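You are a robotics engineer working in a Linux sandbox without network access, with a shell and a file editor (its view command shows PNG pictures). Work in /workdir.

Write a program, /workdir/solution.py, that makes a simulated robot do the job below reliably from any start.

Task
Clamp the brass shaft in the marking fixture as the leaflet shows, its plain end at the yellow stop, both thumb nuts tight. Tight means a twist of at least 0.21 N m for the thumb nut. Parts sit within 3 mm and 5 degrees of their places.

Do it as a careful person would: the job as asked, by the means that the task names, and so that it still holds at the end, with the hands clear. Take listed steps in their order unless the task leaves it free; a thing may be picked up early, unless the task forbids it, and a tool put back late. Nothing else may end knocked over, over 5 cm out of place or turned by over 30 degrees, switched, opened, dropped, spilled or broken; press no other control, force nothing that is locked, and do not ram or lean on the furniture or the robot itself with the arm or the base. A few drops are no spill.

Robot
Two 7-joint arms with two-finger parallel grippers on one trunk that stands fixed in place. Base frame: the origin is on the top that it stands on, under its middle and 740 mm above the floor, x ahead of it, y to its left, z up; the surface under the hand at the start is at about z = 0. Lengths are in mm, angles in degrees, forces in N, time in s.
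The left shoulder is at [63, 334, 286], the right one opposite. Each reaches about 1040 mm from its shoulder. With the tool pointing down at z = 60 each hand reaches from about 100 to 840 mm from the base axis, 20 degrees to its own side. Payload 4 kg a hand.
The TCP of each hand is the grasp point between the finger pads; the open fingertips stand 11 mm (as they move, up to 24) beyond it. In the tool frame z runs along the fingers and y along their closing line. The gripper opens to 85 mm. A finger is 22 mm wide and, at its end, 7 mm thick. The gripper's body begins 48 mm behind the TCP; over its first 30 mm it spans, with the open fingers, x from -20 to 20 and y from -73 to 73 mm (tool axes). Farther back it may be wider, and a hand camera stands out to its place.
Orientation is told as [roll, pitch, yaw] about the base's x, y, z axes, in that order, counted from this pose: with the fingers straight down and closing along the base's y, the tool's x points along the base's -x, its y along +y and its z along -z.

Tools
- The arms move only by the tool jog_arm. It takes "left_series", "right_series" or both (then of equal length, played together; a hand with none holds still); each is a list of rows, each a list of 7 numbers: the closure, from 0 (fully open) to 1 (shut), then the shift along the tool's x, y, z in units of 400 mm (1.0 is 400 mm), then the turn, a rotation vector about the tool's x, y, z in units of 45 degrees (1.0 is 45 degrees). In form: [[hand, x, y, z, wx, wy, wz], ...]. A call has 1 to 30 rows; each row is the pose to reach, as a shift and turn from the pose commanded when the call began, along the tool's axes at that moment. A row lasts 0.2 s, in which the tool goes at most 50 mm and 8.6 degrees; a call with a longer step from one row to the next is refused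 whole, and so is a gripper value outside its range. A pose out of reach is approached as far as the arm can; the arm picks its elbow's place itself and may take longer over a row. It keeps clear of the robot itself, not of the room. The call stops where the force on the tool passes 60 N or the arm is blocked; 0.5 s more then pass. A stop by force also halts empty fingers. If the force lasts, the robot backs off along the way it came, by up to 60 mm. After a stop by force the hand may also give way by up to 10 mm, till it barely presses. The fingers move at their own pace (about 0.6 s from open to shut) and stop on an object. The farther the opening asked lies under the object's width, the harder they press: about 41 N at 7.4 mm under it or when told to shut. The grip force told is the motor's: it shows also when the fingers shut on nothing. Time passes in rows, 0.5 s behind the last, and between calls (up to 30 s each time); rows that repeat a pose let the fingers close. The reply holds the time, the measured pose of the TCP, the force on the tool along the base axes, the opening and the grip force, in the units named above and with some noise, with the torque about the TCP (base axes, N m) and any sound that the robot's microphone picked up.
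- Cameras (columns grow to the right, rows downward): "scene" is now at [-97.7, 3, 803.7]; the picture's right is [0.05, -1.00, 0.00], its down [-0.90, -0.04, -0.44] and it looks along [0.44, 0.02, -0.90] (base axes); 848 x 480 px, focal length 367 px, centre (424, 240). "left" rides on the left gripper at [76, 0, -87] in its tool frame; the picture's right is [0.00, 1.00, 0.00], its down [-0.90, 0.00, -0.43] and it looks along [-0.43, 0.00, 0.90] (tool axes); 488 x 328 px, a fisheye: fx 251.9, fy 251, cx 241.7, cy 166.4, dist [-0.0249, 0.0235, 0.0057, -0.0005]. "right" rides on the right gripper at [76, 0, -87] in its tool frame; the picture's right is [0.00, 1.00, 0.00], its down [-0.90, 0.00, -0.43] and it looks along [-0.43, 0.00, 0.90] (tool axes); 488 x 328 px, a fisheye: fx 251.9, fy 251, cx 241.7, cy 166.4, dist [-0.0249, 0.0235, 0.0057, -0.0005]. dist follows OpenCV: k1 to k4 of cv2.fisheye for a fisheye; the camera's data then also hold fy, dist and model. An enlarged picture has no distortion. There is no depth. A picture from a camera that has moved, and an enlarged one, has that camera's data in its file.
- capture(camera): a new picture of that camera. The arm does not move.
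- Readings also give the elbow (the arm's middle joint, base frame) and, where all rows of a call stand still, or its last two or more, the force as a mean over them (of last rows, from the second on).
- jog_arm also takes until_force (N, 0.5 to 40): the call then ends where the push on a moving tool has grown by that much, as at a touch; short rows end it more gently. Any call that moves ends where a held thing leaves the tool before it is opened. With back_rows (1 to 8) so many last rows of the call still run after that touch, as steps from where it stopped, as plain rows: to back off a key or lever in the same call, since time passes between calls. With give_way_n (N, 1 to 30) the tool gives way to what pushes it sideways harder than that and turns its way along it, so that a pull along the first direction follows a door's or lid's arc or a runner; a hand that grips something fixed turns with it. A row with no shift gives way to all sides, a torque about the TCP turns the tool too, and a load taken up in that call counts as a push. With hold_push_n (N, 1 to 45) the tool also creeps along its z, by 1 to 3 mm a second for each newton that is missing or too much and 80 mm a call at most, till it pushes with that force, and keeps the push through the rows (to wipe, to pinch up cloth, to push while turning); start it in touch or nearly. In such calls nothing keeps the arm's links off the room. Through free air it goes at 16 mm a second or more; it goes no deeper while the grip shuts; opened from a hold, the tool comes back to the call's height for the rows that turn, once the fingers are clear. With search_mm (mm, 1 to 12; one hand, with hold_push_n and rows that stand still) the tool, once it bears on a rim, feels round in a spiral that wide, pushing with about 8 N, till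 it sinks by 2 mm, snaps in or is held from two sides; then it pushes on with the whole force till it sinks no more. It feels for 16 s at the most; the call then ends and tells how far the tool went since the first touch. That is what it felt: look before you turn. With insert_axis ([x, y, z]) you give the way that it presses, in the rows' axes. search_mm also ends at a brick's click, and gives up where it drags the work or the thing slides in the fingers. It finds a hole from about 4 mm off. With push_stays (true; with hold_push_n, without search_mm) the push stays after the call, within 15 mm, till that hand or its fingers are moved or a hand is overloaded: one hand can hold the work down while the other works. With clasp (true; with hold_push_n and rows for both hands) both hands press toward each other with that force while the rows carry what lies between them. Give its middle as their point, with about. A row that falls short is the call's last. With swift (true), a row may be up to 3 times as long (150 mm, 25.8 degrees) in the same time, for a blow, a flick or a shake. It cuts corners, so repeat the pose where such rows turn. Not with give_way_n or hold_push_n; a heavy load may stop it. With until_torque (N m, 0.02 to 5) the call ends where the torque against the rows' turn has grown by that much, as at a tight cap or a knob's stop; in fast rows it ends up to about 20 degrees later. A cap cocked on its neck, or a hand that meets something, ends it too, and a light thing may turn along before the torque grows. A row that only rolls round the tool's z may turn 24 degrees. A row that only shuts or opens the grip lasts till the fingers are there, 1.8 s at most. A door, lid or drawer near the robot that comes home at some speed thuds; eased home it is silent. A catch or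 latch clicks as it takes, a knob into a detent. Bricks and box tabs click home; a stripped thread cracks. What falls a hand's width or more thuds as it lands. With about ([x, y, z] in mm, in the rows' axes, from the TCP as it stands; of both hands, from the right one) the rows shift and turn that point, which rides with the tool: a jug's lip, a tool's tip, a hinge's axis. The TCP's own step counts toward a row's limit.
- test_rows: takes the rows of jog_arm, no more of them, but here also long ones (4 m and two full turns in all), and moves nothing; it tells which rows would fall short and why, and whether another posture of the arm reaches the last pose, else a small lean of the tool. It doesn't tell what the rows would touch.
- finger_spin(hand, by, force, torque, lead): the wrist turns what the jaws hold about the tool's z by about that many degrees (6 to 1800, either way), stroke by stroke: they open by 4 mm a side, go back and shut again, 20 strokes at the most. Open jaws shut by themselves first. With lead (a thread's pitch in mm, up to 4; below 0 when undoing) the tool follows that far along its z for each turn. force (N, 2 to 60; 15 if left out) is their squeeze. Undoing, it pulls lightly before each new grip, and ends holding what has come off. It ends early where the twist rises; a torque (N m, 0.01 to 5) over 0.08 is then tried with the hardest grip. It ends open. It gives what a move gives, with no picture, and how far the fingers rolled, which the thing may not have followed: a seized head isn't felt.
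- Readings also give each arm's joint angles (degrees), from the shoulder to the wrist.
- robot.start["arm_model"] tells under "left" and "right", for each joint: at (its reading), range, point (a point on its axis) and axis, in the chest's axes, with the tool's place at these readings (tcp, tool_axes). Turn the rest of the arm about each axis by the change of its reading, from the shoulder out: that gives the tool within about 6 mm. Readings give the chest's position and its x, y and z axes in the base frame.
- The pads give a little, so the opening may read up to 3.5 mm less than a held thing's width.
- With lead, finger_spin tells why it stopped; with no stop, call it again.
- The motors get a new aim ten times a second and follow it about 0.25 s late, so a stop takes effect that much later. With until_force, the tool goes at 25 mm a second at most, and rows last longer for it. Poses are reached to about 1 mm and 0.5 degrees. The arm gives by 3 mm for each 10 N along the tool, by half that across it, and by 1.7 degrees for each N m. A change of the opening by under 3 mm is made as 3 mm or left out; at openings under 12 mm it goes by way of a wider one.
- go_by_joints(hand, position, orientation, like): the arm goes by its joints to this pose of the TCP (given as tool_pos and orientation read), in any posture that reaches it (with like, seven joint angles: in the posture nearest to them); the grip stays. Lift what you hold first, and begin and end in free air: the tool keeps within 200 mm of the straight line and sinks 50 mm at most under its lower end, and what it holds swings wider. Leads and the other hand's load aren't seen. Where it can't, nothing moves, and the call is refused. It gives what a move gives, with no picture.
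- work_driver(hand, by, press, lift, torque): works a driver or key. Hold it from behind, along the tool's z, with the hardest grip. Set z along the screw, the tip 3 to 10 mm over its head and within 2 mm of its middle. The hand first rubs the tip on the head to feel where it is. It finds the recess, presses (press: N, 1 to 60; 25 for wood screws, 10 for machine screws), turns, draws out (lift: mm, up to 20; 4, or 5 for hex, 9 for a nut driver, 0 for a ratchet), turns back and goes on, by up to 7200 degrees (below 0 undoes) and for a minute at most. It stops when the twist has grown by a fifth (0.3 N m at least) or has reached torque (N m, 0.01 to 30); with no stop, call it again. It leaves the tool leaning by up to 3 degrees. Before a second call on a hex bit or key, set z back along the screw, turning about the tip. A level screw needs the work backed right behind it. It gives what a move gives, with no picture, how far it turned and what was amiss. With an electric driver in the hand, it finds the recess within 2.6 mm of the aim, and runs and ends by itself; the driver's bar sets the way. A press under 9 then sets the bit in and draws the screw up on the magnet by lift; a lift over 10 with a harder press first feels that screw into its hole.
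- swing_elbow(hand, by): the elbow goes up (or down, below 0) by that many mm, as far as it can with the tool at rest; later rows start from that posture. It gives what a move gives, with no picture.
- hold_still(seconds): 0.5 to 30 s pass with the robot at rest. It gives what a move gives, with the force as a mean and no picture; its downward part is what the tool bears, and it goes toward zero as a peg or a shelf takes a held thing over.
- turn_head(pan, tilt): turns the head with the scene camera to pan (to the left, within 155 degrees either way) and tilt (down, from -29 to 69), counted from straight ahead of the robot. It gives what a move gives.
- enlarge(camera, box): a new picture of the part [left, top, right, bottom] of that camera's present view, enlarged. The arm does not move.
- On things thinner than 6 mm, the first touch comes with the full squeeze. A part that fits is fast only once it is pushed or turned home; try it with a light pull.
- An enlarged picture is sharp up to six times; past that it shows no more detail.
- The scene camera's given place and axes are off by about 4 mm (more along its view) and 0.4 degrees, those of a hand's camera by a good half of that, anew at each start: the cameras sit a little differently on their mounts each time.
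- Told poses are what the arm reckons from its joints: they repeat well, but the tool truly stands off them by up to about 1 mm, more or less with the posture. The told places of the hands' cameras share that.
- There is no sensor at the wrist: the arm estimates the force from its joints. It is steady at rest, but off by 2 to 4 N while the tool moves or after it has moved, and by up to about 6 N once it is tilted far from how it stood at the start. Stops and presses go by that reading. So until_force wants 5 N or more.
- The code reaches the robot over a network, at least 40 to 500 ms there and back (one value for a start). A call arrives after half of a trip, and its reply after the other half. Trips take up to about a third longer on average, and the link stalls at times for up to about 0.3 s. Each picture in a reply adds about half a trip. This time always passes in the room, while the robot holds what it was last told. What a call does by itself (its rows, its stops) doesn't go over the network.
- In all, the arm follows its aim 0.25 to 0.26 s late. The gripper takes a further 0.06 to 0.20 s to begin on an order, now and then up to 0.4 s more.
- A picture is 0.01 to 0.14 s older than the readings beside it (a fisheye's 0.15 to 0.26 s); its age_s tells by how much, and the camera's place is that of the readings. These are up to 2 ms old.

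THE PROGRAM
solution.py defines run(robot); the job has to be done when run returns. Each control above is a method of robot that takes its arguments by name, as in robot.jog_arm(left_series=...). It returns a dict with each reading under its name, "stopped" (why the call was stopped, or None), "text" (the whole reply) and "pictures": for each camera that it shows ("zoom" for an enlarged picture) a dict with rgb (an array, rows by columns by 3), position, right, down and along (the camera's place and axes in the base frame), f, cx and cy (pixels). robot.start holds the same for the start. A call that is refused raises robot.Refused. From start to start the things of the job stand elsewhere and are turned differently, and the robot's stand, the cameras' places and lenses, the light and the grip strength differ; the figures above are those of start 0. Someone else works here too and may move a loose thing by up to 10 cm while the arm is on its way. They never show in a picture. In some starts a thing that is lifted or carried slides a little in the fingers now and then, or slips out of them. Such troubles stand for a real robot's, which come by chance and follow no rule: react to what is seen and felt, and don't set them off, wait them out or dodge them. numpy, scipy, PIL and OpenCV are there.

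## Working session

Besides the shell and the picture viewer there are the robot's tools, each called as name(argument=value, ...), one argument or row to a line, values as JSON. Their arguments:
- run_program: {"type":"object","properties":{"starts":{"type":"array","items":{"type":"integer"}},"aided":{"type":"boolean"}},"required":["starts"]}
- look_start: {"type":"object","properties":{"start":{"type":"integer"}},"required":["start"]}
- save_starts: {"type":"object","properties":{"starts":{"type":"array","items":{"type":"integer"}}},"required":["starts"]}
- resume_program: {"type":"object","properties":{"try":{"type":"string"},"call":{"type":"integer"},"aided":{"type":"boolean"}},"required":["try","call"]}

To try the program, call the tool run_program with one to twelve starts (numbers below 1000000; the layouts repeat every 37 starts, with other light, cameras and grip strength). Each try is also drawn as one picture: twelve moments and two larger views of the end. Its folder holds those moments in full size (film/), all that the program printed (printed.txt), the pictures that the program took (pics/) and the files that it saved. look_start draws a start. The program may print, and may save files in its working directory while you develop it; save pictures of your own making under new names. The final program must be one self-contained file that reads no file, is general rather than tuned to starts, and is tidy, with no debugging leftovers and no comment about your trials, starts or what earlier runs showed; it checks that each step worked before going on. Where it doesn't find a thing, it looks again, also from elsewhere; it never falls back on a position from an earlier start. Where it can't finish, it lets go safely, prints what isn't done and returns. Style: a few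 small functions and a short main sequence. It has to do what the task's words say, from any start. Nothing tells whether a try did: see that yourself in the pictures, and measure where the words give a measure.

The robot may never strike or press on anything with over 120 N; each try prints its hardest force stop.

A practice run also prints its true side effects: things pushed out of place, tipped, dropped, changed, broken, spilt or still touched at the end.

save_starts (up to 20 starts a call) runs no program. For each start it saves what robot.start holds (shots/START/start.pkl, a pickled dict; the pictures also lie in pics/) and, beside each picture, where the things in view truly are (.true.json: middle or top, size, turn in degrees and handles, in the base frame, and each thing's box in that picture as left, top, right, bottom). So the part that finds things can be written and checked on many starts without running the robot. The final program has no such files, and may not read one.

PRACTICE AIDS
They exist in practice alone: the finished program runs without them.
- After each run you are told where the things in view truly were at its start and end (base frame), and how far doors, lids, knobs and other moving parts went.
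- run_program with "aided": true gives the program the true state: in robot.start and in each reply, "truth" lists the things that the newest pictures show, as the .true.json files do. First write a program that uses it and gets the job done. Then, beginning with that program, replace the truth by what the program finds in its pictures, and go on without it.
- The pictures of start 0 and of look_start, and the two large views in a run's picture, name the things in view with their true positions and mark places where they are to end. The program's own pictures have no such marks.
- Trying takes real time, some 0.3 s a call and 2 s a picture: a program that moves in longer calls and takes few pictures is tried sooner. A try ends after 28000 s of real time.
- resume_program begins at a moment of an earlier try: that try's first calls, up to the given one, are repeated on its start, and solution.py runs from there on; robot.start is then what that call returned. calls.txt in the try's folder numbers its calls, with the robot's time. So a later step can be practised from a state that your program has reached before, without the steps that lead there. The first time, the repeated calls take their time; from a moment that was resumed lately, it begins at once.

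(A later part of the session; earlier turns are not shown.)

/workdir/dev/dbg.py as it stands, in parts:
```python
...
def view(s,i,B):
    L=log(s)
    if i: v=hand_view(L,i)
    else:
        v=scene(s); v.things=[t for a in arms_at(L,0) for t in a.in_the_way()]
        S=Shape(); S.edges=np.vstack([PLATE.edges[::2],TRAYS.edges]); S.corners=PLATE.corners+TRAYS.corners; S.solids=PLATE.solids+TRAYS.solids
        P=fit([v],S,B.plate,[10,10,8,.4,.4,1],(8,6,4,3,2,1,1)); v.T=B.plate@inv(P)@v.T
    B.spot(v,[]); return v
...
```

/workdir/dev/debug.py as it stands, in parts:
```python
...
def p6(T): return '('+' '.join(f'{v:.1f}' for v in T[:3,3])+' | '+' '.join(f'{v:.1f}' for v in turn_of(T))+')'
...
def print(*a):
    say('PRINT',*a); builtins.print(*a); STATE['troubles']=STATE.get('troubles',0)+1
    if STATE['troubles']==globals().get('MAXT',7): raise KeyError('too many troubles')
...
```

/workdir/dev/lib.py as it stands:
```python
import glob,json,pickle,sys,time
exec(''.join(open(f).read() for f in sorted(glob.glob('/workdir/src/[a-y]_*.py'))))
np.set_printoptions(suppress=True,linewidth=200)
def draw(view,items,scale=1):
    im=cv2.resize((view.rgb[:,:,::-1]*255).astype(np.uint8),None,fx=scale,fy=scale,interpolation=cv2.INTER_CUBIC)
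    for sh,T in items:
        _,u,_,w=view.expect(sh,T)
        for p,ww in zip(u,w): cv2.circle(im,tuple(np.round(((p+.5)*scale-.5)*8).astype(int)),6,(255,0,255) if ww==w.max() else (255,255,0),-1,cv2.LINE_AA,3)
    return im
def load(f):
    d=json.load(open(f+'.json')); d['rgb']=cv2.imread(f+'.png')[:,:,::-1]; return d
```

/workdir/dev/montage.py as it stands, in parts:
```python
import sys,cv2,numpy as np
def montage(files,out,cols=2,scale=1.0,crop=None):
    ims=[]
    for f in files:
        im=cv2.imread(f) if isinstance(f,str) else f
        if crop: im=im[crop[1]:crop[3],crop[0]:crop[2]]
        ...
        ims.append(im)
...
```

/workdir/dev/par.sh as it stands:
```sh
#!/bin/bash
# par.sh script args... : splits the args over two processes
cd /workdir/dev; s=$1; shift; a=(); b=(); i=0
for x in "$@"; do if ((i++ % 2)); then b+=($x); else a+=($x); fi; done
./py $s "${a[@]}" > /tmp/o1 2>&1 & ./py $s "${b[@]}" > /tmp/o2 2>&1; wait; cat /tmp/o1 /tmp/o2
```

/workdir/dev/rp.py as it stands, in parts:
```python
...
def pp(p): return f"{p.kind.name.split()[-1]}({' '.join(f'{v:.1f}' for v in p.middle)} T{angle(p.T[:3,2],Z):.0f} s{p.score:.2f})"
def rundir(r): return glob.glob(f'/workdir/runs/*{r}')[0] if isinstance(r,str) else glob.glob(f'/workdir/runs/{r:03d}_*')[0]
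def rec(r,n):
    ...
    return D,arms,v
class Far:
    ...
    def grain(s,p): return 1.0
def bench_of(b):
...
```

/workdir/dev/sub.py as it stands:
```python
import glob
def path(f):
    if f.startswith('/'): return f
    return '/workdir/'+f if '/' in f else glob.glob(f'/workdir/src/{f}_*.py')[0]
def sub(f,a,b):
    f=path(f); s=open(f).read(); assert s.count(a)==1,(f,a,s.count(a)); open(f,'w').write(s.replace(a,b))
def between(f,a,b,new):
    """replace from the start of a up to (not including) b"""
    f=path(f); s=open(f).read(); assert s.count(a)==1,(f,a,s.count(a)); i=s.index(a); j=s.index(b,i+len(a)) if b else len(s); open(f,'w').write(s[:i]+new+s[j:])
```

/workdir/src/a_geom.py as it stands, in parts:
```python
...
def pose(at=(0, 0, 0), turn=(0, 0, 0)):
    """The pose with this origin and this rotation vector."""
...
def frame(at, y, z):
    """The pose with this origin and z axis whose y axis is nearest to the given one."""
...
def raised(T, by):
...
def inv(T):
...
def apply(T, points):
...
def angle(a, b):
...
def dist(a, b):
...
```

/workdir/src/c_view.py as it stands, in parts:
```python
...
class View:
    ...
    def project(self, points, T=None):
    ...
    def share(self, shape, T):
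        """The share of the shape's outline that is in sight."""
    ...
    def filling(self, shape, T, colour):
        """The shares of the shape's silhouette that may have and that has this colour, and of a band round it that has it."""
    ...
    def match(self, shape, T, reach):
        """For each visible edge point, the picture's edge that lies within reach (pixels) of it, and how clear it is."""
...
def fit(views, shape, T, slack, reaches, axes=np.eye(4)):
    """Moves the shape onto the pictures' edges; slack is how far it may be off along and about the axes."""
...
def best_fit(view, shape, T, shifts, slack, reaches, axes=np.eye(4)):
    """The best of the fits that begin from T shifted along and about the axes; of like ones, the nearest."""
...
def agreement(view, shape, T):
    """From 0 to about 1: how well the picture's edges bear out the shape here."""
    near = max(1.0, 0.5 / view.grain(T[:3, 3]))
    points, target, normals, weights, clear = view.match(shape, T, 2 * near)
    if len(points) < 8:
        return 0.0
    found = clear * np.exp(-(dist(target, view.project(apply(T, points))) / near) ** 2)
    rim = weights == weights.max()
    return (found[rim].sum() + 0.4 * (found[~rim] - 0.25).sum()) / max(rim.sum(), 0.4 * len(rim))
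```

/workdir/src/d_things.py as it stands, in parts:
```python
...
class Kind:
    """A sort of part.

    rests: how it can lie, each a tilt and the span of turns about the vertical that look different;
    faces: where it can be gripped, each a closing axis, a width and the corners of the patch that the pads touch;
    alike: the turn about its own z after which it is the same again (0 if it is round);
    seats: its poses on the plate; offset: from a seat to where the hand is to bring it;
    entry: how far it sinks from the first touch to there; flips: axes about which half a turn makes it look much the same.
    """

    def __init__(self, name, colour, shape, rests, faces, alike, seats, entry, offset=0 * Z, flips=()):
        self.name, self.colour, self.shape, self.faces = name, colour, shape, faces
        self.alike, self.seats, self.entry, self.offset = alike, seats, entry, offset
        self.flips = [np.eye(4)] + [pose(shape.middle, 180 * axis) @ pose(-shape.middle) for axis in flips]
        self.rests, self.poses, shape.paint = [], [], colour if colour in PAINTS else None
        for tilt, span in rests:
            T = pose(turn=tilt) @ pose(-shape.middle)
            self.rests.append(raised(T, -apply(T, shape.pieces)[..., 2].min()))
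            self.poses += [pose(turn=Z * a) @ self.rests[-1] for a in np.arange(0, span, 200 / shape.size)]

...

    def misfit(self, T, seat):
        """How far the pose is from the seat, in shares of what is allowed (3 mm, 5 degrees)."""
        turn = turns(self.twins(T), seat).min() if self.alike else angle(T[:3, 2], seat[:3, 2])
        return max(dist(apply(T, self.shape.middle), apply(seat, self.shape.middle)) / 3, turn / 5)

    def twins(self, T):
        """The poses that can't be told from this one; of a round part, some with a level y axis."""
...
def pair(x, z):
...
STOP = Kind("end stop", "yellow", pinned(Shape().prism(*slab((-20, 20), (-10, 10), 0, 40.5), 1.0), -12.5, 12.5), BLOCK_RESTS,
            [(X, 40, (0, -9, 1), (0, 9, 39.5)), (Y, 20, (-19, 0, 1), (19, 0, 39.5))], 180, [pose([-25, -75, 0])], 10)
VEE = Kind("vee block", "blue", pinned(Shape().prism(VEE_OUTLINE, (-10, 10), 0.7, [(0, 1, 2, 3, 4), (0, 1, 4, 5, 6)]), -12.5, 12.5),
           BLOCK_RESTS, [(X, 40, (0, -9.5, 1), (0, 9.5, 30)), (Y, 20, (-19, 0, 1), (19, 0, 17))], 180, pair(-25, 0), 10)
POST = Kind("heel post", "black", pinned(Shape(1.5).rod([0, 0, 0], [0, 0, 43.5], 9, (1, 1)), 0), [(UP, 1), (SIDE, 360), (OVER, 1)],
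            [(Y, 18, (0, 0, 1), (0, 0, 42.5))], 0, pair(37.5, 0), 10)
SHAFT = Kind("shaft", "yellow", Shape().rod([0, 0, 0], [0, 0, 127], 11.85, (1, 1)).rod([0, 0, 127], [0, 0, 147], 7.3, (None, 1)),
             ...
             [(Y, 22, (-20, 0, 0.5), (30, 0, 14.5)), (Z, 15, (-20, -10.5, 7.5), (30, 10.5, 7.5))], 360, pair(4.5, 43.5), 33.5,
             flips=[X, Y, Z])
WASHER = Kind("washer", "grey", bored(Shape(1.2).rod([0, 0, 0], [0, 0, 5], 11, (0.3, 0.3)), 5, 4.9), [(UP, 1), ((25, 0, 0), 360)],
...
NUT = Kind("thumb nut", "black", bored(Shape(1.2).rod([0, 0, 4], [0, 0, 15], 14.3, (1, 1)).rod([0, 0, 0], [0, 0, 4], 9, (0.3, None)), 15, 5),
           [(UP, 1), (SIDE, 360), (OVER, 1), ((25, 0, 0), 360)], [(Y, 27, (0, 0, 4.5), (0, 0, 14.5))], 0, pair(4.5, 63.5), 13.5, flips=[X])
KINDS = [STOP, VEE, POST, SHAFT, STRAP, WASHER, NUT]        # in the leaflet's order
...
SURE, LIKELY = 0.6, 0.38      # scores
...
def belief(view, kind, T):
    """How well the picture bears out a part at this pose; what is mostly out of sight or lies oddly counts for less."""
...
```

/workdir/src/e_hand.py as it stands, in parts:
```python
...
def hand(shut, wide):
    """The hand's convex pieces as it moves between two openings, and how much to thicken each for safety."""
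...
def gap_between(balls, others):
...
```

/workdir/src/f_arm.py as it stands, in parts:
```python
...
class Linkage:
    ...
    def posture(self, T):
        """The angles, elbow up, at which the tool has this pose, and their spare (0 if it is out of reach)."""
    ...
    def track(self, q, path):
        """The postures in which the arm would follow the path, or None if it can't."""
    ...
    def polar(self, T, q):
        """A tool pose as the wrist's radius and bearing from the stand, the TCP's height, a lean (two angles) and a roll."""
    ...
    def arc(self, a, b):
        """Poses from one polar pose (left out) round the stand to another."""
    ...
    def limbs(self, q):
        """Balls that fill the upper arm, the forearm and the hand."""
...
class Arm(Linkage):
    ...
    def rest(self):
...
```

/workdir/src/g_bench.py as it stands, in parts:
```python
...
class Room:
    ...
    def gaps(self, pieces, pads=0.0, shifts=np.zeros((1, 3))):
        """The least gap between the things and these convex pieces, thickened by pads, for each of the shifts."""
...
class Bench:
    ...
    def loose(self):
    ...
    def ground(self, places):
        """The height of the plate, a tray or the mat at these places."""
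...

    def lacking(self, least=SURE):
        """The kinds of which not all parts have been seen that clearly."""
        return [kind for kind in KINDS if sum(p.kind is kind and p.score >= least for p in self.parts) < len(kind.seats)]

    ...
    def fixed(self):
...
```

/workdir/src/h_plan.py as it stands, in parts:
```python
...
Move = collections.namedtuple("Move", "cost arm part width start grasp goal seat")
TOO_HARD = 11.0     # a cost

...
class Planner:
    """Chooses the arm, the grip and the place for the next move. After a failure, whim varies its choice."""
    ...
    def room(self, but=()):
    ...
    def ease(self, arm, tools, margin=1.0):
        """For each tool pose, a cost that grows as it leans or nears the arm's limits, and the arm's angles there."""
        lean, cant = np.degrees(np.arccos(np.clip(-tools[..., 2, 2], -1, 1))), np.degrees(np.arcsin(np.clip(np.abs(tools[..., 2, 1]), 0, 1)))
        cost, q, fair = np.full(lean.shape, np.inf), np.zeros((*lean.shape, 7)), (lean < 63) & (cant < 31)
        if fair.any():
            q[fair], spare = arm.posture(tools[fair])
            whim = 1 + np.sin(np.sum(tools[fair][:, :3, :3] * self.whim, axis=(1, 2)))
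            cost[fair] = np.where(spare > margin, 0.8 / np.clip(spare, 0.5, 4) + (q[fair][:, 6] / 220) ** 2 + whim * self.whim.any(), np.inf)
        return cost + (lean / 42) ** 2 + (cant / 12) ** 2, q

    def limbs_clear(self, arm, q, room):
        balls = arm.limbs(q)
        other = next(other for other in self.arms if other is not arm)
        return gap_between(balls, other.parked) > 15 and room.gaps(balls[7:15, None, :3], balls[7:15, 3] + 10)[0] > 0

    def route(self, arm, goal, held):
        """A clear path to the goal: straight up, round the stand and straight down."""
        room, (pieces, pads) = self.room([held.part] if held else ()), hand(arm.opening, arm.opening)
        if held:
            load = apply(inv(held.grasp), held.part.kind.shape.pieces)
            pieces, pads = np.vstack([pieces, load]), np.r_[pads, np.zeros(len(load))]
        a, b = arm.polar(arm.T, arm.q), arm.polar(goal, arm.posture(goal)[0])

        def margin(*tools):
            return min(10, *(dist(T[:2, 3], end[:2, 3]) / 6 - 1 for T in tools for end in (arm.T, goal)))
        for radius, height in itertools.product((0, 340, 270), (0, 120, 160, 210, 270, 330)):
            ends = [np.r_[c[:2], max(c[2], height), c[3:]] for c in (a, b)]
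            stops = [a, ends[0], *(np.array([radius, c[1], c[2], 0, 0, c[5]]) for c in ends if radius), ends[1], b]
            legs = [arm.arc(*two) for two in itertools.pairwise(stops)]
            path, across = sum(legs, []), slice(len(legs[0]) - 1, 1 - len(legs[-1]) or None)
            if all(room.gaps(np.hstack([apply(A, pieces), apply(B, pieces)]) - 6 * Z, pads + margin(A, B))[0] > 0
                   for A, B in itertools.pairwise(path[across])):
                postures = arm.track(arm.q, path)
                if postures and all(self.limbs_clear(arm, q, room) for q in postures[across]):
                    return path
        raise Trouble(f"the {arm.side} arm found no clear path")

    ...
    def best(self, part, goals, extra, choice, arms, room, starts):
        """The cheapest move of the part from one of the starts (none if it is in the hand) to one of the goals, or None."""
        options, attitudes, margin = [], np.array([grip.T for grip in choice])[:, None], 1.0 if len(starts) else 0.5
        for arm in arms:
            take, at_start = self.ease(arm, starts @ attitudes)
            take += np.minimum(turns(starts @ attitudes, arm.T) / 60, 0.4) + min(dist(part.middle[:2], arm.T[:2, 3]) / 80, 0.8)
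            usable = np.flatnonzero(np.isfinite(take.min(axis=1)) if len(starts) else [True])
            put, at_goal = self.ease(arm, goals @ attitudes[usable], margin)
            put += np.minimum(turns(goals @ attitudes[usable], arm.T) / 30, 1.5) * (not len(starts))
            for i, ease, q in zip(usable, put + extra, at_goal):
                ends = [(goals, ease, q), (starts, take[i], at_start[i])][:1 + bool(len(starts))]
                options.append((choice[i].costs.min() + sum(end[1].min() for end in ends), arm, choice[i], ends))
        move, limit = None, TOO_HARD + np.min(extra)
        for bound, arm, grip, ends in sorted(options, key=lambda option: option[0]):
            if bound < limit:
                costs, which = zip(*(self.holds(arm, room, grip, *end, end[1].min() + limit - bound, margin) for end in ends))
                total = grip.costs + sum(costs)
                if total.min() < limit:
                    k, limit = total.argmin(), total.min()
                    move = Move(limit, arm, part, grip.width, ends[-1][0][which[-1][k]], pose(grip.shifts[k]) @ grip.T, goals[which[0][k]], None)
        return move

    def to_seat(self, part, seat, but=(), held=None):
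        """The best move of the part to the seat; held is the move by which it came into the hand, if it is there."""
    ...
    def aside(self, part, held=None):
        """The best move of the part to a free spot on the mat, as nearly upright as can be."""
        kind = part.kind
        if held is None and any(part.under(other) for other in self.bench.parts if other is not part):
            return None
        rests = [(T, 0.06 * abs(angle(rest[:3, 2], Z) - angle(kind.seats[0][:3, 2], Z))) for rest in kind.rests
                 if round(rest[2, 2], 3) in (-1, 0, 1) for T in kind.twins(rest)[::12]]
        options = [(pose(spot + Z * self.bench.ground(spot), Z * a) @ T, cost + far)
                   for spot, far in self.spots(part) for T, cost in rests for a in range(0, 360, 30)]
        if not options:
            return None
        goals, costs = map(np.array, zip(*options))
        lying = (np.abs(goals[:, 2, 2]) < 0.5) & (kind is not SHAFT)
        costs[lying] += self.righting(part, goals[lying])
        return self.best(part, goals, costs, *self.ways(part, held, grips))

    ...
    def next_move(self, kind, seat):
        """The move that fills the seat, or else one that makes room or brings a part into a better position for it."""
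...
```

View /tmp/m.png

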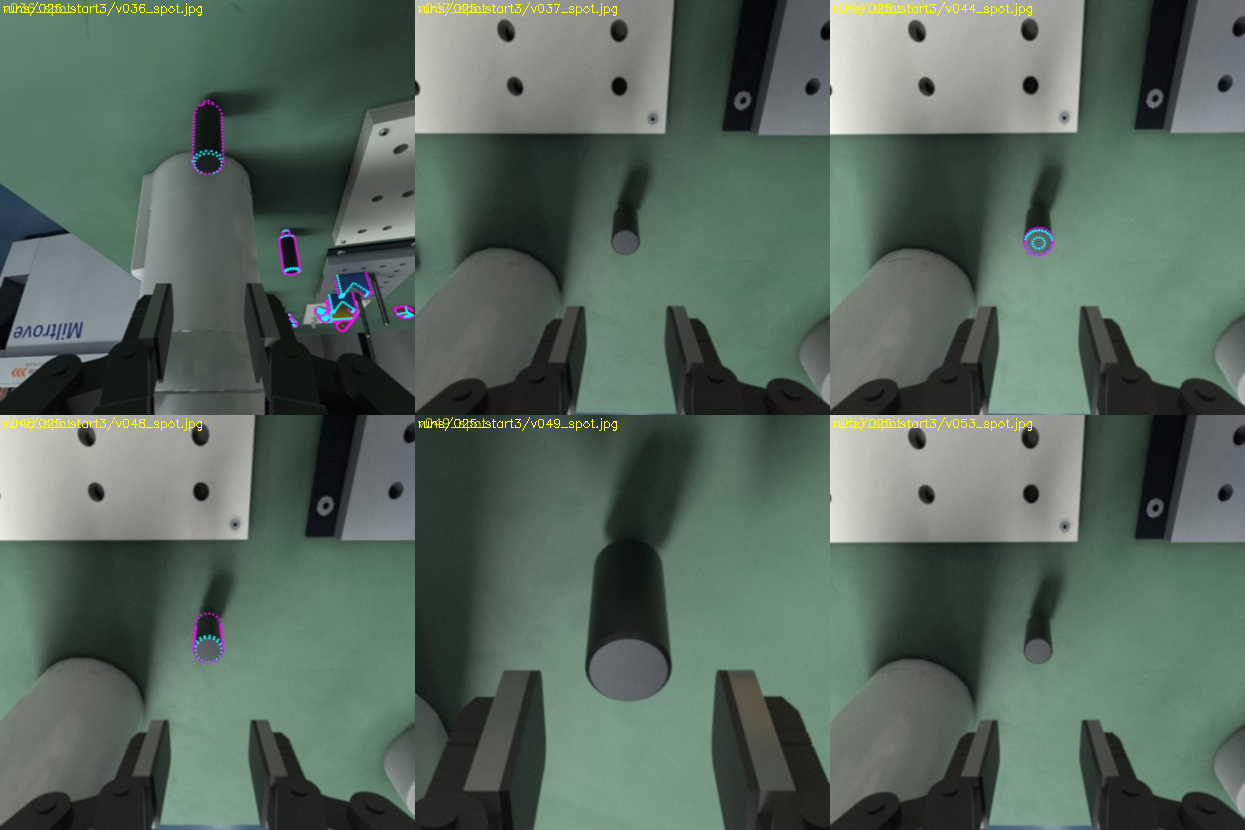

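```bash
cd /workdir && cat > dev/comp.py <<'E'
from rp import *
# components of the belief for true black parts in recorded hand views
def true_pose(kind,t):
    if t['tilt'] not in (0,180) : return None
    T=pose(t['centre'],X*t['tilt'])@pose(-kind.shape.middle); return T
def rows(r):
    for f in sorted(glob.glob(rundir(r)+'/v*_spot.pkl')):
        n=int(f.split('/')[-1][1:4]); D,arms,v=rec(r,n)
        if v.T[2,3]>420: continue
        B=bench_of(D['before']); v.things=v.robot+B.fixed()
        for t in D['truth']:
            for kind in (POST,NUT):
                T=true_pose(kind,t) if kind.name in t['name'] else None
                if T is None or any(p.seat is not None and dist(p.middle,t['centre'])<6 for p in B.parts) or v.share(kind.shape,T)<0.85 or dist(v.T[:3,3],T[:3,3])>300: continue
                T=best_fit(v,kind.shape,T,[(-2,2),(-2,2),[0],[0],[0],[0]],[3,3,1,.1,.1,.1],(3,2,1,1))
                yield r[-7:],n,kind,v,T
if __name__=='__main__':
  for r in sys.argv[1:]:
    for r,n,kind,v,T in rows(r):
        b=belief(v,kind,T)
        if b<0.62: print(r,n,kind.name[-4:],f'd{dist(v.T[:3,3],T[:3,3]):.0f} b{b:.2f} e{agreement(v,kind.shape,T):.2f}',np.round(v.filling(kind.shape,T,kind.colour),2))
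        else: print('ok',kind.name[-4:])
E
dev/par.sh comp.py 025_start3 025_start2 025_start5 025_start9 024_start0 024_start7 018_start15 018_start22 > /tmp/c.txt; grep -c ^ok /tmp/c.txt; grep -v ^ok /tmp/c.txt | head -60
```

```text
84
_start3 27 post d176 b0.24 e0.97 [1.   0.06 0.  ]
_start3 29 post d232 b0.33 e0.80 [1.   0.09 0.  ]
_start3 31 post d232 b0.40 e0.80 [1.   0.12 0.  ]
_start3 32 post d171 b0.25 e0.94 [1.   0.07 0.  ]
_start3 34 post d232 b0.45 e0.81 [1.   0.13 0.  ]
_start3 35 post d171 b0.28 e0.94 [1.   0.07 0.  ]
_start3 37 post d233 b0.42 e0.81 [1.   0.12 0.  ]
_start3 39 post d152 b0.58 e0.84 [0.98 0.16 0.  ]
_start3 44 post d232 b0.42 e0.80 [1.   0.12 0.  ]
_start3 48 post d231 b0.53 e0.80 [1.   0.15 0.  ]
_start3 49 post d172 b0.29 e0.95 [1.   0.07 0.  ]
_start3 53 post d231 b0.41 e0.80 [1.   0.12 0.  ]
_start3 57 post d232 b0.45 e0.81 [1.   0.13 0.  ]
_start3 58 post d172 b0.29 e0.96 [1.   0.07 0.  ]
_start3 62 post d232 b0.45 e0.80 [1.   0.13 0.  ]
_start3 63 post d171 b0.34 e0.94 [1.   0.09 0.  ]
_start3 67 post d232 b0.43 e0.81 [1.   0.12 0.  ]
_start3 68 post d172 b0.29 e0.94 [1.   0.07 0.  ]
_start3 72 post d231 b0.41 e0.79 [1.   0.12 0.  ]
_start3 73 post d172 b0.31 e0.95 [1.   0.08 0.  ]
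_start5 60  nut d275 b0.58 e0.40 [1.  0.8 0. ]
_start0 35  nut d244 b0.52 e0.73 [1.   0.49 0.36]
_start0 63  nut d237 b0.61 e0.64 [1.   1.   0.18]
start15 4 post d239 b0.16 e0.85 [1.   0.05 0.  ]
_start9 23 post d267 b0.42 e0.66 [0.99 0.14 0.05]
_start9 32 post d244 b0.54 e0.67 [1.   0.18 0.02]
_start9 33 post d183 b0.31 e0.82 [0.99 0.09 0.  ]
_start9 37 post d244 b0.51 e0.67 [1.   0.17 0.01]
_start9 38 post d183 b0.30 e0.83 [1.   0.08 0.  ]
_start9 43 post d182 b0.33 e0.83 [1.   0.09 0.  ]
_start9 48 post d183 b0.29 e0.83 [0.99 0.08 0.  ]
_start9 53 post d183 b0.30 e0.83 [0.99 0.08 0.  ]
_start9 57 post d245 b0.47 e0.63 [1.   0.16 0.01]
_start9 58 post d183 b0.31 e0.82 [0.99 0.09 0.  ]
_start9 62 post d260 b0.56 e0.38 [0.98 0.78 0.01]
_start9 63 post d190 b0.56 e0.74 [0.97 0.17 0.  ]
_start7 22 post d238 b0.30 e0.82 [1.   0.09 0.  ]
_start7 23 post d238 b0.14 e0.79 [1.   0.04 0.  ]
_start7 33 post d241 b0.18 e0.79 [1.   0.05 0.  ]
_start7 85  nut d235 b0.54 e0.36 [1.   0.93 0.01]
_start7 97  nut d178 b0.40 e0.85 [0.58 0.25 0.01]
start22 24 post d178 b0.30 e0.98 [1.   0.08 0.03]
```

```bash
cd /workdir && dev/py - <<'E'
from sub import *
between('d',"    filled = min(1, maybe / 0.85)","    score = edges * filled","""    credit = max(0, edges - 0.55)       # a clear outline makes up for colours that are lost in the gloss
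    filled = min(1, (maybe + credit / 2) / 0.85) ** 2 * min(1, (sure + credit) / 0.25)
""")
E
dev/lg 025_start3 '^c439' 16 170; dev/lg 025_start9 'did not arrive' 400 150 | grep -B6 -A3 'no clear' | head -20
cat > dev/r1.py <<'E'
from rp import *
np.set_printoptions(precision=1)
def why(P,arm,goal,held=None):
    room,(pieces,pads)=P.room([held.part] if held else ()),hand(arm.opening,arm.opening)
    if held:
        load = apply(inv(held.grasp), held.part.kind.shape.pieces)
        pieces, pads = np.vstack([pieces, load]), np.r_[pads, np.zeros(len(load))]
    a,b=arm.polar(arm.T,arm.q),arm.polar(goal,arm.posture(goal)[0]); print(a.round(),b.round(),arm.q,arm.posture(goal))
    def margin(*tools): return min(10, *(dist(T[:2, 3], end[:2, 3]) / 6 - 1 for T in tools for end in (arm.T, goal)))
    for radius,height in itertools.product((0,340,270),(0,210,330)):
        ends=[np.r_[c[:2],max(c[2],height),c[3:]] for c in (a,b)]
        stops=[a,ends[0],*(np.array([radius,c[1],c[2],0,0,c[5]]) for c in ends if radius),ends[1],b]
        legs=[arm.arc(*two) for two in itertools.pairwise(stops)]
        path,across=sum(legs,[]),slice(len(legs[0])-1,1-len(legs[-1]) or None)
        g=[room.gaps(np.hstack([apply(A, pieces), apply(B, pieces)]) - 6 * Z, pads + margin(A, B))[0] for A, B in itertools.pairwise(path[across])]
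        post=arm.track(arm.q,path); other=[o for o in P.arms if o is not arm][0]
        print(radius,height,'gap',round(min(g),1),np.argmin(g),len(g),path[across][np.argmin(g)][:3,3].round(),'track',bool(post),post and [(i,round(gap_between(arm.limbs(q),other.parked))) for i,q in enumerate(post[across]) if not P.limbs_clear(arm,q,room)][:6])
def state(r,n):
    D,arms,v=rec(r,n); B=bench_of(D.get('after') or D['before']); return D,B,arms,Planner(B,arms)
E
dev/py - <<'E'
from r1 import *
D,B,arms,P=state('025_start2',73); m=P.next_move(NUT,NUT.seats[1]); print(pp(m.part),m.arm.side,m.cost); why(P,m.arm,raised(m.start@m.grasp,110))
fs=sorted(glob.glob(rundir('025_start3')+'/v*hold.pkl'))[-1]; print(fs)
D,B,arms,P=state('025_start3',int(fs.split('/')[-1][1:4])); arm=arms[1]; part=[p for p in B.loose() if p.kind is POST][0]; part.T=D['T']
held=Move(0,arm,part,18,None,inv(part.T)@arm.T,None,None); m=P.to_seat(part,POST.seats[1],held=held); print(m.cost); why(P,arm,raised(m.goal@m.grasp,44),m)
E
```

```text
c439 v078_spot post(134.6 225.6 28.2 T0 s0.86)
c439 plan post(134.6 225.6 28.2 T0 s0.86) seat right w18 c3.8 L15/15 TRUE[ 2.4 0.4 -1.2]T0
c445 touch left -0.4 moved [ 0.1 0.1 -6.8] dF [ 1.9 -0.8 2. ]
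c446 grip 34 -> 10 w 18.0 moved [0.1 0. 0.3] dF [ 0. -0.2 0.1]
c449 v079_hold slip (-0.3 -0.8 0.4 | -0.3 0 -0.2) a0.73 w18.0 post(133.4 226.6 72.7 T1 s0.86) seat right w18 c2.5 L15/15 TRUE[ 2.6 0.4 -0.7]T1
c449 took w 18.0
c449 PRINT Trying again: the right arm found no clear path.
c455 touch left 42.6 moved [ -0.2 -0.5 -45.2] dF [-0.5 0.8 0.3]
c457 PRINT Trying again: the right arm found no clear path.
c461 PRINT Trying again: the right arm found no clear path.
c465 PRINT Trying again: the right arm found no clear path.
c469 PRINT Trying again: the right arm found no clear path.
c469 Traceback (most recent call last):
<run_path>.Trouble: the right arm found no clear path

During handling of the above exception, another exception occurred:

c657 v120_spot nut(133.8 -157.9 14.7 T90 s0.66) lack ['thumb nut']
c657 plan nut(133.8 -157.9 14.7 T90 s0.66) ASIDE right w27 c5.6 L53/38 TRUE[ 3.2 -2.1 -0.7]T90
c661 touch left 0.3 moved [-0.1 0. -5.8] dF [-0.3 0.1 -0.2]
c662 grip 43 -> 19 w 27.4 moved [-0.1 0. 0.3] dF [ 0. -0.1 0.1]
c665 v121_hold slip (-0.3 1.8 2.6 | 0.1 0.1 0.1) a0.55 w27.4 nut(135.8 -156.0 58.6 T90 s0.66) ASIDE right w27 c5.6 L53/37 TRUE[ 2.2 -2. 0.4]T90
c665 took w 27.4
c665 PRINT Trying again: the right arm found no clear path.
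c671 touch left 16.3 moved [ 1. -0.1 -44.8] dF [-0.5 0.7 0.9]
c677 go_by_joints stopped: None | [162.4, 558.2, 330.2] [161.4, -557.8, 330.5]
c685 v122_spot nut(137.5 -158.2 14.7 T90 s0.87) lack ['thumb nut']
nut(143.5 -304.3 8.7 T0 s0.80) left 3.699668995848392
[392. -58. 179.  -1.   0. -96.] [634. -75. 140. -15.   0.  90.] [ 24.2  27.9 -48.1 106.8  23.9  56.5  71.4] (array([ 74. ,  53.1,  -1.9,  55.4, -14.2,  71.9, -85.6]), np.float64(1.6937451598725415))
0 0 gap 7.3 23 25 [ 156. -291.  141.] track True [(24, 12), (25, 12)]
0 210 gap 7.3 23 25 [ 156. -291.  210.] track True [(24, 12), (25, 6)]
0 330 gap 20.0 0 25 [260.  -4. 330.] track True [(24, 10), (25, 6)]
340 0 gap 7.3 33 35 [ 148. -265.  140.] track True [(34, 12), (35, 12)]
340 210 gap 7.3 33 35 [ 148. -265.  210.] track True [(34, 12), (35, 6)]
340 330 gap 20.0 0 35 [260.  -4. 330.] track True [(34, 10), (35, 6)]
270 0 gap 7.3 35 37 [ 146. -262.  140.] track True [(36, 12), (37, 12)]
270 210 gap 7.3 35 37 [ 146. -262.  210.] track True [(36, 12), (37, 6)]
270 330 gap 20.0 0 37 [260.  -4. 330.] track False None
/workdir/runs/025_start3/v079_hold.pkl
2.0318174203556825
[515.  90.  98. -13.  -7. -60.] [448.  71. 105. -14.  -5. -71.] [ 83.4  42.  -10.8  89.2  29.1  46.  -81.2] (array([ 75.9,  33.9,   7.7, 103.6,  15.7,  38.3, -81.8]), np.float64(3.4136413603647435))
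0 0 gap -7.9 4 7 [243. 143. 103.] track True []
0 210 gap 7.2 0 7 [129. 223. 210.] track True [(0, 6)]
0 330 gap 20.0 0 7 [129. 223. 330.] track True [(0, 0)]
340 0 gap -38.2 5 16 [71. 46. 98.] track True []
340 210 gap -7.5 5 16 [ 71.  46. 210.] track True [(0, 6)]
340 330 gap 20.0 0 16 [129. 223. 330.] track True [(0, 0)]
270 0 gap -38.3 6 19 [ 70. -19.  98.] track True []
270 210 gap -0.9 5 19 [ 80.  21. 210.] track True [(0, 6)]
270 330 gap 20.0 0 19 [129. 223. 330.] track True [(0, 0)]
```

```bash
cd /workdir && dev/py - <<'E'
from r1 import *
D,B,arms,P=state('025_start9',121); arm=arms[1]; part=min([p for p in B.loose() if p.kind is NUT],key=lambda p:dist(p.middle,arm.T[:3,3])); part.T=D['T']
held=Move(0,arm,part,27,None,inv(part.T)@arm.T,None,None); part.T=raised(part.T,-45); m=P.aside(part,held); print(m.cost,p6(m.goal)); why(P,arm,raised(m.goal@m.grasp,30),m)
E
dev/lg 025_start9 'FILL thumb' 400 140 | grep -E 'plan|PRINT|confirm|FILL|spin' | awk '!/plan/ || $3!=last {print} {last=$3}' | sed -E 's/\[[0-9. ,-]+\] \[[0-9. ,-]+\]$//' | head -50
```

```text
3.4603055288286173 (340.0 219.9 0.8 | -0.0 -0.0 -120.0)
[261. 138.  71. -35.  39.  41.] [417.  65.  61.  -3. -37.  -5.] [136.1  47.5  -1.8 141.5  48.1  47.   -9.7] (array([ 68.8,  43. ,   6. , 112.7,   2.4, -12.8,  -8.2]), np.float64(3.7406146645880587))
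0 0 gap -91.7 7 21 [ 80. -51.  68.] track True [(5, 301), (6, 275), (7, 249), (8, 222), (9, 196), (10, 170)]
0 210 gap -76.7 7 21 [ 80. -51. 210.] track True [(5, 282), (6, 256), (7, 230), (8, 203), (9, 177), (10, 151)]
0 330 gap -45.7 7 21 [ 80. -51. 330.] track True []
340 0 gap -80.5 16 34 [-44.  -6.  67.] track True [(12, 292), (13, 275), (14, 255), (15, 238), (16, 223), (17, 199)]
340 210 gap -73.6 15 34 [-68. -15. 210.] track True [(13, 256), (14, 236), (15, 219), (16, 203), (17, 180)]
340 330 gap -69.3 15 34 [-68. -15. 330.] track True []
270 0 gap -69.1 17 35 [ 17. -64.  66.] track True [(15, 275), (16, 258), (17, 244)]
270 210 gap -64.2 16 35 [ -3. -68. 210.] track True []
270 330 gap -55.7 15 35 [-22. -73. 330.] track True []
c550 FILL thumb nut
c550 plan nut(212.2 -572.3 8.3 T0 s0.69) seat right w27 c2.0 L0/0 TRUE[-1.2 -0.7 -0.3]T0
c554 plan nut(211.5 -572.9 8.2 T0 s0.81) seat right w27 c1.0 L0/0 TRUE[-0.5 -0.1 -0.2]T0
c557 plan nut(211.8 -572.9 8.3 T0 s0.87) seat right w27 c1.0 L0/0 TRUE[-0.8 -0.1 -0.3]T0
c575 finger_spin stopped: None | fingers rolled: 960.0 strokes: 6 
c576 finger_spin stopped: None | fingers rolled: 720.0 strokes: 5 
c577 finger_spin stopped: the twist at the wrist rose to the torque asked for | fingers rolled: 502.0 strokes: 5 [162.1, 559.2, 330.8] [309.
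c581 confirm nut(309.0 -253.9 89.8 T0 s0.00) SEATED TRUE[ 0. -1.1 -1.8]T0
c581 FILL thumb nut
c581 plan nut(208.3 -518.1 14.6 T90 s0.69) ASIDE right w27 c8.7 L22/23 TRUE[-0.3 0.1 -0.6]T90
c585 plan nut(204.8 -518.2 14.8 T90 s0.75) ASIDE right w27 c5.5 L30/60 TRUE[ 3.2 0.2 -0.8]T90
c589 plan nut(210.1 -518.0 14.8 T90 s0.76) ASIDE right w27 c7.7 L22/23 TRUE[-2.1 -0. -0.8]T90
c608 confirm nut(135.3 -159.5 14.9 T90 s0.83) loose (-0.3 -0.4 19.7 | -179.5 0 0) TRUE[ 1.7 -0.5 -0.9]T90
c617 plan nut(134.6 -161.2 14.8 T90 s0.74) ASIDE right w27 c6.7 L52/38 TRUE[ 2.4 1.2 -0.8]T90
c628 plan nut(135.2 -158.3 14.8 T90 s0.88) ASIDE left w27 c7.4 L0/0 TRUE[ 1.8 -1.7 -0.8]T90
c639 plan nut(135.0 -159.9 14.8 T90 s0.71) ASIDE left w27 c5.2 L37/53 TRUE[ 2. -0.1 -0.8]T90
c654 plan nut(135.1 -158.2 14.8 T90 s0.90) ASIDE right w27 c5.7 L52/38 TRUE[ 1.9 -1.8 -0.8]T90
c657 plan nut(133.8 -157.9 14.7 T90 s0.66) ASIDE right w27 c5.6 L53/38 TRUE[ 3.2 -2.1 -0.7]T90
c665 PRINT Trying again: the right arm found no clear path.
c733 plan nut(134.4 -158.8 13.6 T90 s0.74) ASIDE left w27 c6.7 L37/53 TRUE[3.6 0.8 0.4]T90
c740 plan nut(135.8 -159.5 13.6 T90 s0.73) ASIDE left w27 c7.7 L8/8 TRUE[2.2 1.5 0.4]T90
c744 plan nut(139.8 -158.9 13.7 T90 s0.87) ASIDE left w27 c7.2 L7/8 TRUE[-1.8 0.9 0.3]T90
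c760 confirm nut(138.7 -160.0 13.8 T90 s0.85) loose (-0.3 0 1.3 | -0.1 0 0.1) TRUE[-1.7 1. 0.2]T90
c763 plan nut(138.6 -160.3 13.7 T90 s0.87) ASIDE left w27 c6.3 L7/8 TRUE[-1.6 1.3 0.3]T90
c782 confirm nut(139.8 -159.2 13.8 T90 s0.86) loose (-0.3 0.2 0.8 | -0.1 0 0.1) TRUE[0.2 3.2 0.2]T90
c785 plan nut(140.0 -159.1 13.7 T90 s0.89) ASIDE left w27 c4.4 L38/53 TRUE[0. 3.1 0.3]T90
c801 confirm nut(140.5 -179.4 7.4 T0 s0.91) loose (-0.9 0 0.2 | 0 0 0.6) TRUE[-0.5 -0.6 0.6]T0
c806 plan nut(140.4 -182.5 7.2 T0 s0.87) seat left w27 c1.1 L0/0 TRUE[-0.4 2.5 0.8]T0
c825 finger_spin stopped: None | fingers rolled: 900.0 strokes: 6 
c826 finger_spin stopped: None | fingers rolled: 900.0 strokes: 6 
c827 finger_spin stopped: the twist at the wrist rose to the torque asked for | fingers rolled: 399.0 strokes: 5 [308.8, -154.5, 109.2] [162
c830 confirm nut(309.9 -157.5 89.6 T0 s0.00) SEATED TRUE[-0.9 2.5 -1.6]T0
c830 PRINT The shaft is clamped and both thumb nuts are tight.
```

```bash
cd /workdir && dev/py - <<'E'
from sub import *
# routes
between('h',"        for radius, height in itertools.product((0, 340, 270)","            legs = [","""        upright = [arm.polar(frame(T[:3, 3], T[:3, 1], -Z), q) for T, q in ends]
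        for vias, height in itertools.product([[], upright] + [[[r, c[1], 0, 0, 0, c[5]] for c in (a, b)] for r in (340, 270)],
                                              (0, 120, 160, 210, 270, 330)):
            stops = [a, *(np.r_[c[:2], max(c[2], height, min(a[2], b[2])), c[3:]] for c in (a, *vias, b)), b]
""")
sub('h',"        a, b = arm.polar(arm.T, arm.q), arm.polar(goal, arm.posture(goal)[0])\n","        ends = (arm.T, arm.q), (goal, arm.posture(goal)[0])\n        a, b = (arm.polar(*end) for end in ends)\n")
sub('h',"""                if postures and all(self.limbs_clear(arm, q, room) for q in postures[across]):""","""                if postures and all(self.limbs_clear(arm, q, room, -5) for q in postures[across]):""")
sub('h',"    def limbs_clear(self, arm, q, room):","    def limbs_clear(self, arm, q, room, margin=15):")
sub('h',"gap_between(balls, other.parked) > 15 and room.gaps(balls[7:15, None, :3], balls[7:15, 3] + 10)[0] > 0","gap_between(balls, other.parked) > margin and room.gaps(balls[7:15, None, :3], balls[7:15, 3] + 5 + margin / 2)[0] > 0")
sub('h',"whim = 1 + np.sin(np.sum(tools[fair][:, :3, :3] * self.whim, axis=(1, 2)))","whim = 1 + np.sin(np.sum(tools[fair][:, :3, :3] * self.whim, axis=(1, 2))) + (self.whim[0, 0] * arm.foot[1] > 0)")
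# asides
between('h',"        rests = [(T, 0.06 * abs(","        options = [(pose(spot","""        rests = [(T, 0.07 * (kind.tilt(rest) - kind.tilt(part.T))) for rest in kind.rests
                 if round(rest[2, 2], 3) in (-1, 0, 1) for T in kind.twins(rest)[::12]]
""")
sub('h',"move, limit = None, TOO_HARD + np.min(extra)","move, limit = None, TOO_HARD")
sub('h',"TOO_HARD = 11.0 ","TOO_HARD = 11.5 ")
sub('d',"    def misfit(self, T, seat):","""    def tilt(self, T):
        \"\"\"By how much the part must be tipped to stand as in its seat.\"\"\"
        return abs(angle(T[:3, 2], Z) - angle(self.seats[0][:3, 2], Z))

    def misfit(self, T, seat):""")
sub('g',"p.kind is kind and p.score >= least for p in self.parts","p.kind is kind and (p.score >= SURE or p.seat is not None) for p in self.parts")
sub('g',"def lacking(self, least=SURE):","def lacking(self):")
sub('g',"have been seen that clearly","have been seen clearly")
# flips
sub('d',"""        self.flips = [np.eye(4)] + [pose(shape.middle, 180 * axis) @ pose(-shape.middle) for axis in flips]
""","""        body = shape.middle * [1, 1, 0] + Z * shape.pieces[..., 2].max() / 2
        self.flips = [pose(body, turn) @ pose(-body) for turn in (0 * Z, *flips)]
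""")
sub('d',"flips: axes about which half a turn makes it look much the same.","flips: turns after which its body looks much the same.")
sub('d',"180, [pose([-25, -75, 0])], 10)","180, [pose([-25, -75, 0])], 10,\n            flips=[90 * Y, 180 * Y, 270 * Y])")
sub('d',"180, pair(-25, 0), 10)","180, pair(-25, 0), 10,\n           flips=[180 * X])")
sub('d',"0, pair(37.5, 0), 10)","0, pair(37.5, 0), 10, flips=[180 * X])")
sub('d',"flips=[X, Y, Z])","flips=180 * np.eye(3))")
sub('d',"13.5, flips=[X])","13.5, flips=[180 * X])")
sub('c',"""    rim = weights == weights.max()
    return (found[rim].sum() + 0.4 * (found[~rim] - 0.25).sum()) / max(rim.sum(), 0.4 * len(rim))
""","""    rim = weights == weights.max()
    return (found[rim].sum() + 0.4 * (found[~rim] - 0.25).sum()) / max(rim.sum(), 0.4 * len(rim))
""")
E
grep -n "stops = \[" -B6 -A8 src/h_plan.py | head -30
cat > dev/flips.py <<'E'
from rp import *
# scores of each flip for parts seen closely
def parts_of(view,shape,T):
    near = max(1.0, 0.5 / view.grain(T[:3, 3]))
    points, target, normals, weights, clear = view.match(shape, T, 2 * near)
    found = clear * np.exp(-(dist(target, view.project(apply(T, points))) / near) ** 2)
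    return points,found,weights==weights.max()
if __name__=='__main__':
  want=[k for k in KINDS if sys.argv[1] in k.name][0]
  for r in sys.argv[2:]:
    for f in sorted(glob.glob(rundir(r)+'/v*_spot.pkl')):
        n=int(f.split('/')[-1][1:4]); D,arms,v=rec(r,n)
        if v.T[2,3]>300: continue
        B=bench_of(D['after']); v.things=v.robot+B.fixed()
        for p in B.loose():
            if p.kind is not want or dist(v.T[:3,3],p.middle)>260 or v.share(want.shape,p.T)<0.8: continue
            t=min((t for t in D['truth'] if want.name.split()[-1] in t['name']),key=lambda t:dist(t['centre'],p.middle))
            out=[]
            for fl in want.flips:
                T=fit([v],want.shape,p.T@fl,[5,5,5,4,4,10],(5,4,3,2,1,1,.5)); pts,fo,rim=parts_of(v,want.shape,T); pin=pts[:,2]<-0.2
                c=apply(T,want.shape.pieces)
                out.append(f"T{angle(T[:3,2],Z):.0f} b{belief(v,want,T):.2f}"+(f" p{pin.sum()}:{fo[pin].mean():.2f}" if pin.any() else '')+f" g{(c[...,2]-B.ground(c)).min():.0f}")
            print(r[-2:],n,f'd{dist(v.T[:3,3],p.middle):.0f}','true',t['tilt'],'|',' | '.join(out))
E
dev/py dev/flips.py stop 025_start5 025_start3 025_start9 024_start0 2>&1 | head -40
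```

```text
68-
69-        def margin(*tools):
70-            return min(10, *(dist(T[:2, 3], end[:2, 3]) / 6 - 1 for T in tools for end in (arm.T, goal)))
71-        upright = [arm.polar(frame(T[:3, 3], T[:3, 1], -Z), q) for T, q in ends]
72-        for vias, height in itertools.product([[], upright] + [[[r, c[1], 0, 0, 0, c[5]] for c in (a, b)] for r in (340, 270)],
73-                                              (0, 120, 160, 210, 270, 330)):
74:            stops = [a, *(np.r_[c[:2], max(c[2], height, min(a[2], b[2])), c[3:]] for c in (a, *vias, b)), b]
75-            legs = [arm.arc(*two) for two in itertools.pairwise(stops)]
76-            path, across = sum(legs, []), slice(len(legs[0]) - 1, 1 - len(legs[-1]) or None)
77-            if all(room.gaps(np.hstack([apply(A, pieces), apply(B, pieces)]) - 6 * Z, pads + margin(A, B))[0] > 0
78-                   for A, B in itertools.pairwise(path[across])):
79-                postures = arm.track(arm.q, path)
80-                if postures and all(self.limbs_clear(arm, q, room, -5) for q in postures[across]):
81-                    return path
82-        raise Trouble(f"the {arm.side} arm found no clear path")
t5 4 d222 true 0 | T0 b0.88 g-6 | T90 b0.71 p46:0.05 g-7 | T180 b0.68 p72:0.04 g-6 | T90 b0.72 p42:0.07 g-7
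t5 5 d165 true 0 | T0 b0.91 g-6 | T90 b0.76 p43:0.10 g-7 | T180 b0.72 p72:0.09 g-6 | T90 b0.76 p43:0.11 g-7
t5 9 d258 true 92 | T96 b0.76 p14:0.24 g-18 | T88 b0.79 p8:0.61 g-18 | T84 b0.65 p64:0.04 g-17 | T92 b0.73 p69:0.24 g-18
t5 10 d189 true 92 | T96 b0.69 p17:0.02 g-6 | T88 b0.65 p44:0.06 g-7 | T84 b0.63 p64:0.03 g-11 | T92 b0.71 p45:0.29 g-2
t5 11 d142 true 92 | T96 b0.73 p4:0.51 g-16 | T88 b0.62 p42:0.10 g-9 | T84 b0.65 p68:0.11 g-16 | T92 b0.70 p42:0.36 g-1
t5 14 d209 true 90 | T0 b0.93 g-13 | T90 b0.75 p37:0.10 g-4 | T180 b0.73 p72:0.08 g-3 | T90 b0.80 p32:0.32 g-4
t5 15 d217 true 90 | T0 b0.90 g-10 | T90 b0.71 p44:0.05 g-2 | T180 b0.69 p72:0.04 g-0 | T90 b0.75 p44:0.24 g-2
t5 16 d157 true 90 | T1 b0.88 g-10 | T90 b0.69 p43:0.08 g-1 | T179 b0.70 p72:0.09 g-0 | T90 b0.75 p43:0.38 g-1
t5 17 d215 true 90 | T0 b0.88 g-10 | T90 b0.69 p44:0.04 g-1 | T180 b0.68 p72:0.04 g-0 | T90 b0.73 p44:0.23 g-2
t5 18 d159 true 90 | T1 b0.88 g-10 | T90 b0.68 p43:0.07 g-1 | T179 b0.70 p72:0.09 g-0 | T90 b0.73 p43:0.34 g-1
t5 22 d209 true 90 | T1 b0.90 p4:0.07 g-11 | T91 b0.79 p16:0.03 g-1 | T179 b0.71 p72:0.05 g-1 | T89 b0.78 p62:0.28 g-1
t5 23 d155 true 90 | T1 b0.89 p6:0.37 g-11 | T91 b0.82 p7:0.02 g-0 | T179 b0.71 p66:0.10 g-1 | T89 b0.85 p65:0.61 g-0
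t3 4 d243 true 90 | T90 b0.70 p44:0.32 g-4 | T90 b0.68 p46:0.08 g-4 | T92 b0.66 p47:0.09 g-4 | T88 b0.70 p44:0.12 g-5
t3 5 d178 true 90 | T90 b0.76 p40:0.31 g-3 | T91 b0.69 p46:0.09 g-4 | T92 b0.67 p46:0.12 g-3 | T89 b0.69 p44:0.13 g-4
t3 8 d162 true 0 | T0 b0.86 p20:0.25 g1 | T90 b0.72 p43:0.11 g10 | T180 b0.73 p63:0.09 g11 | T90 b0.71 p43:0.06 g10
t3 9 d165 true 0 | T1 b0.96 g0 | T90 b0.73 p41:0.13 g9 | T180 b0.76 p72:0.10 g10 | T90 b0.77 p32:0.09 g9
t9 5 d229 true 0 | T1 b0.91 g-1 | T89 b0.72 p44:0.06 g8 | T179 b0.71 p72:0.05 g9 | T91 b0.75 p33:0.06 g-6
t9 6 d172 true 0 | T1 b0.94 g-0 | T90 b0.75 p43:0.09 g9 | T179 b0.72 p72:0.05 g10 | T90 b0.76 p37:0.10 g-5
t0 4 d225 true 0 | T0 b0.94 g1 | T90 b0.76 p38:0.05 g9 | T180 b0.73 p72:0.04 g11 | T90 b0.76 p39:0.06 g9
t0 5 d165 true 0 | T1 b0.91 g1 | T90 b0.74 p40:0.08 g9 | T180 b0.71 p72:0.13 g10 | T90 b0.75 p41:0.09 g9
```

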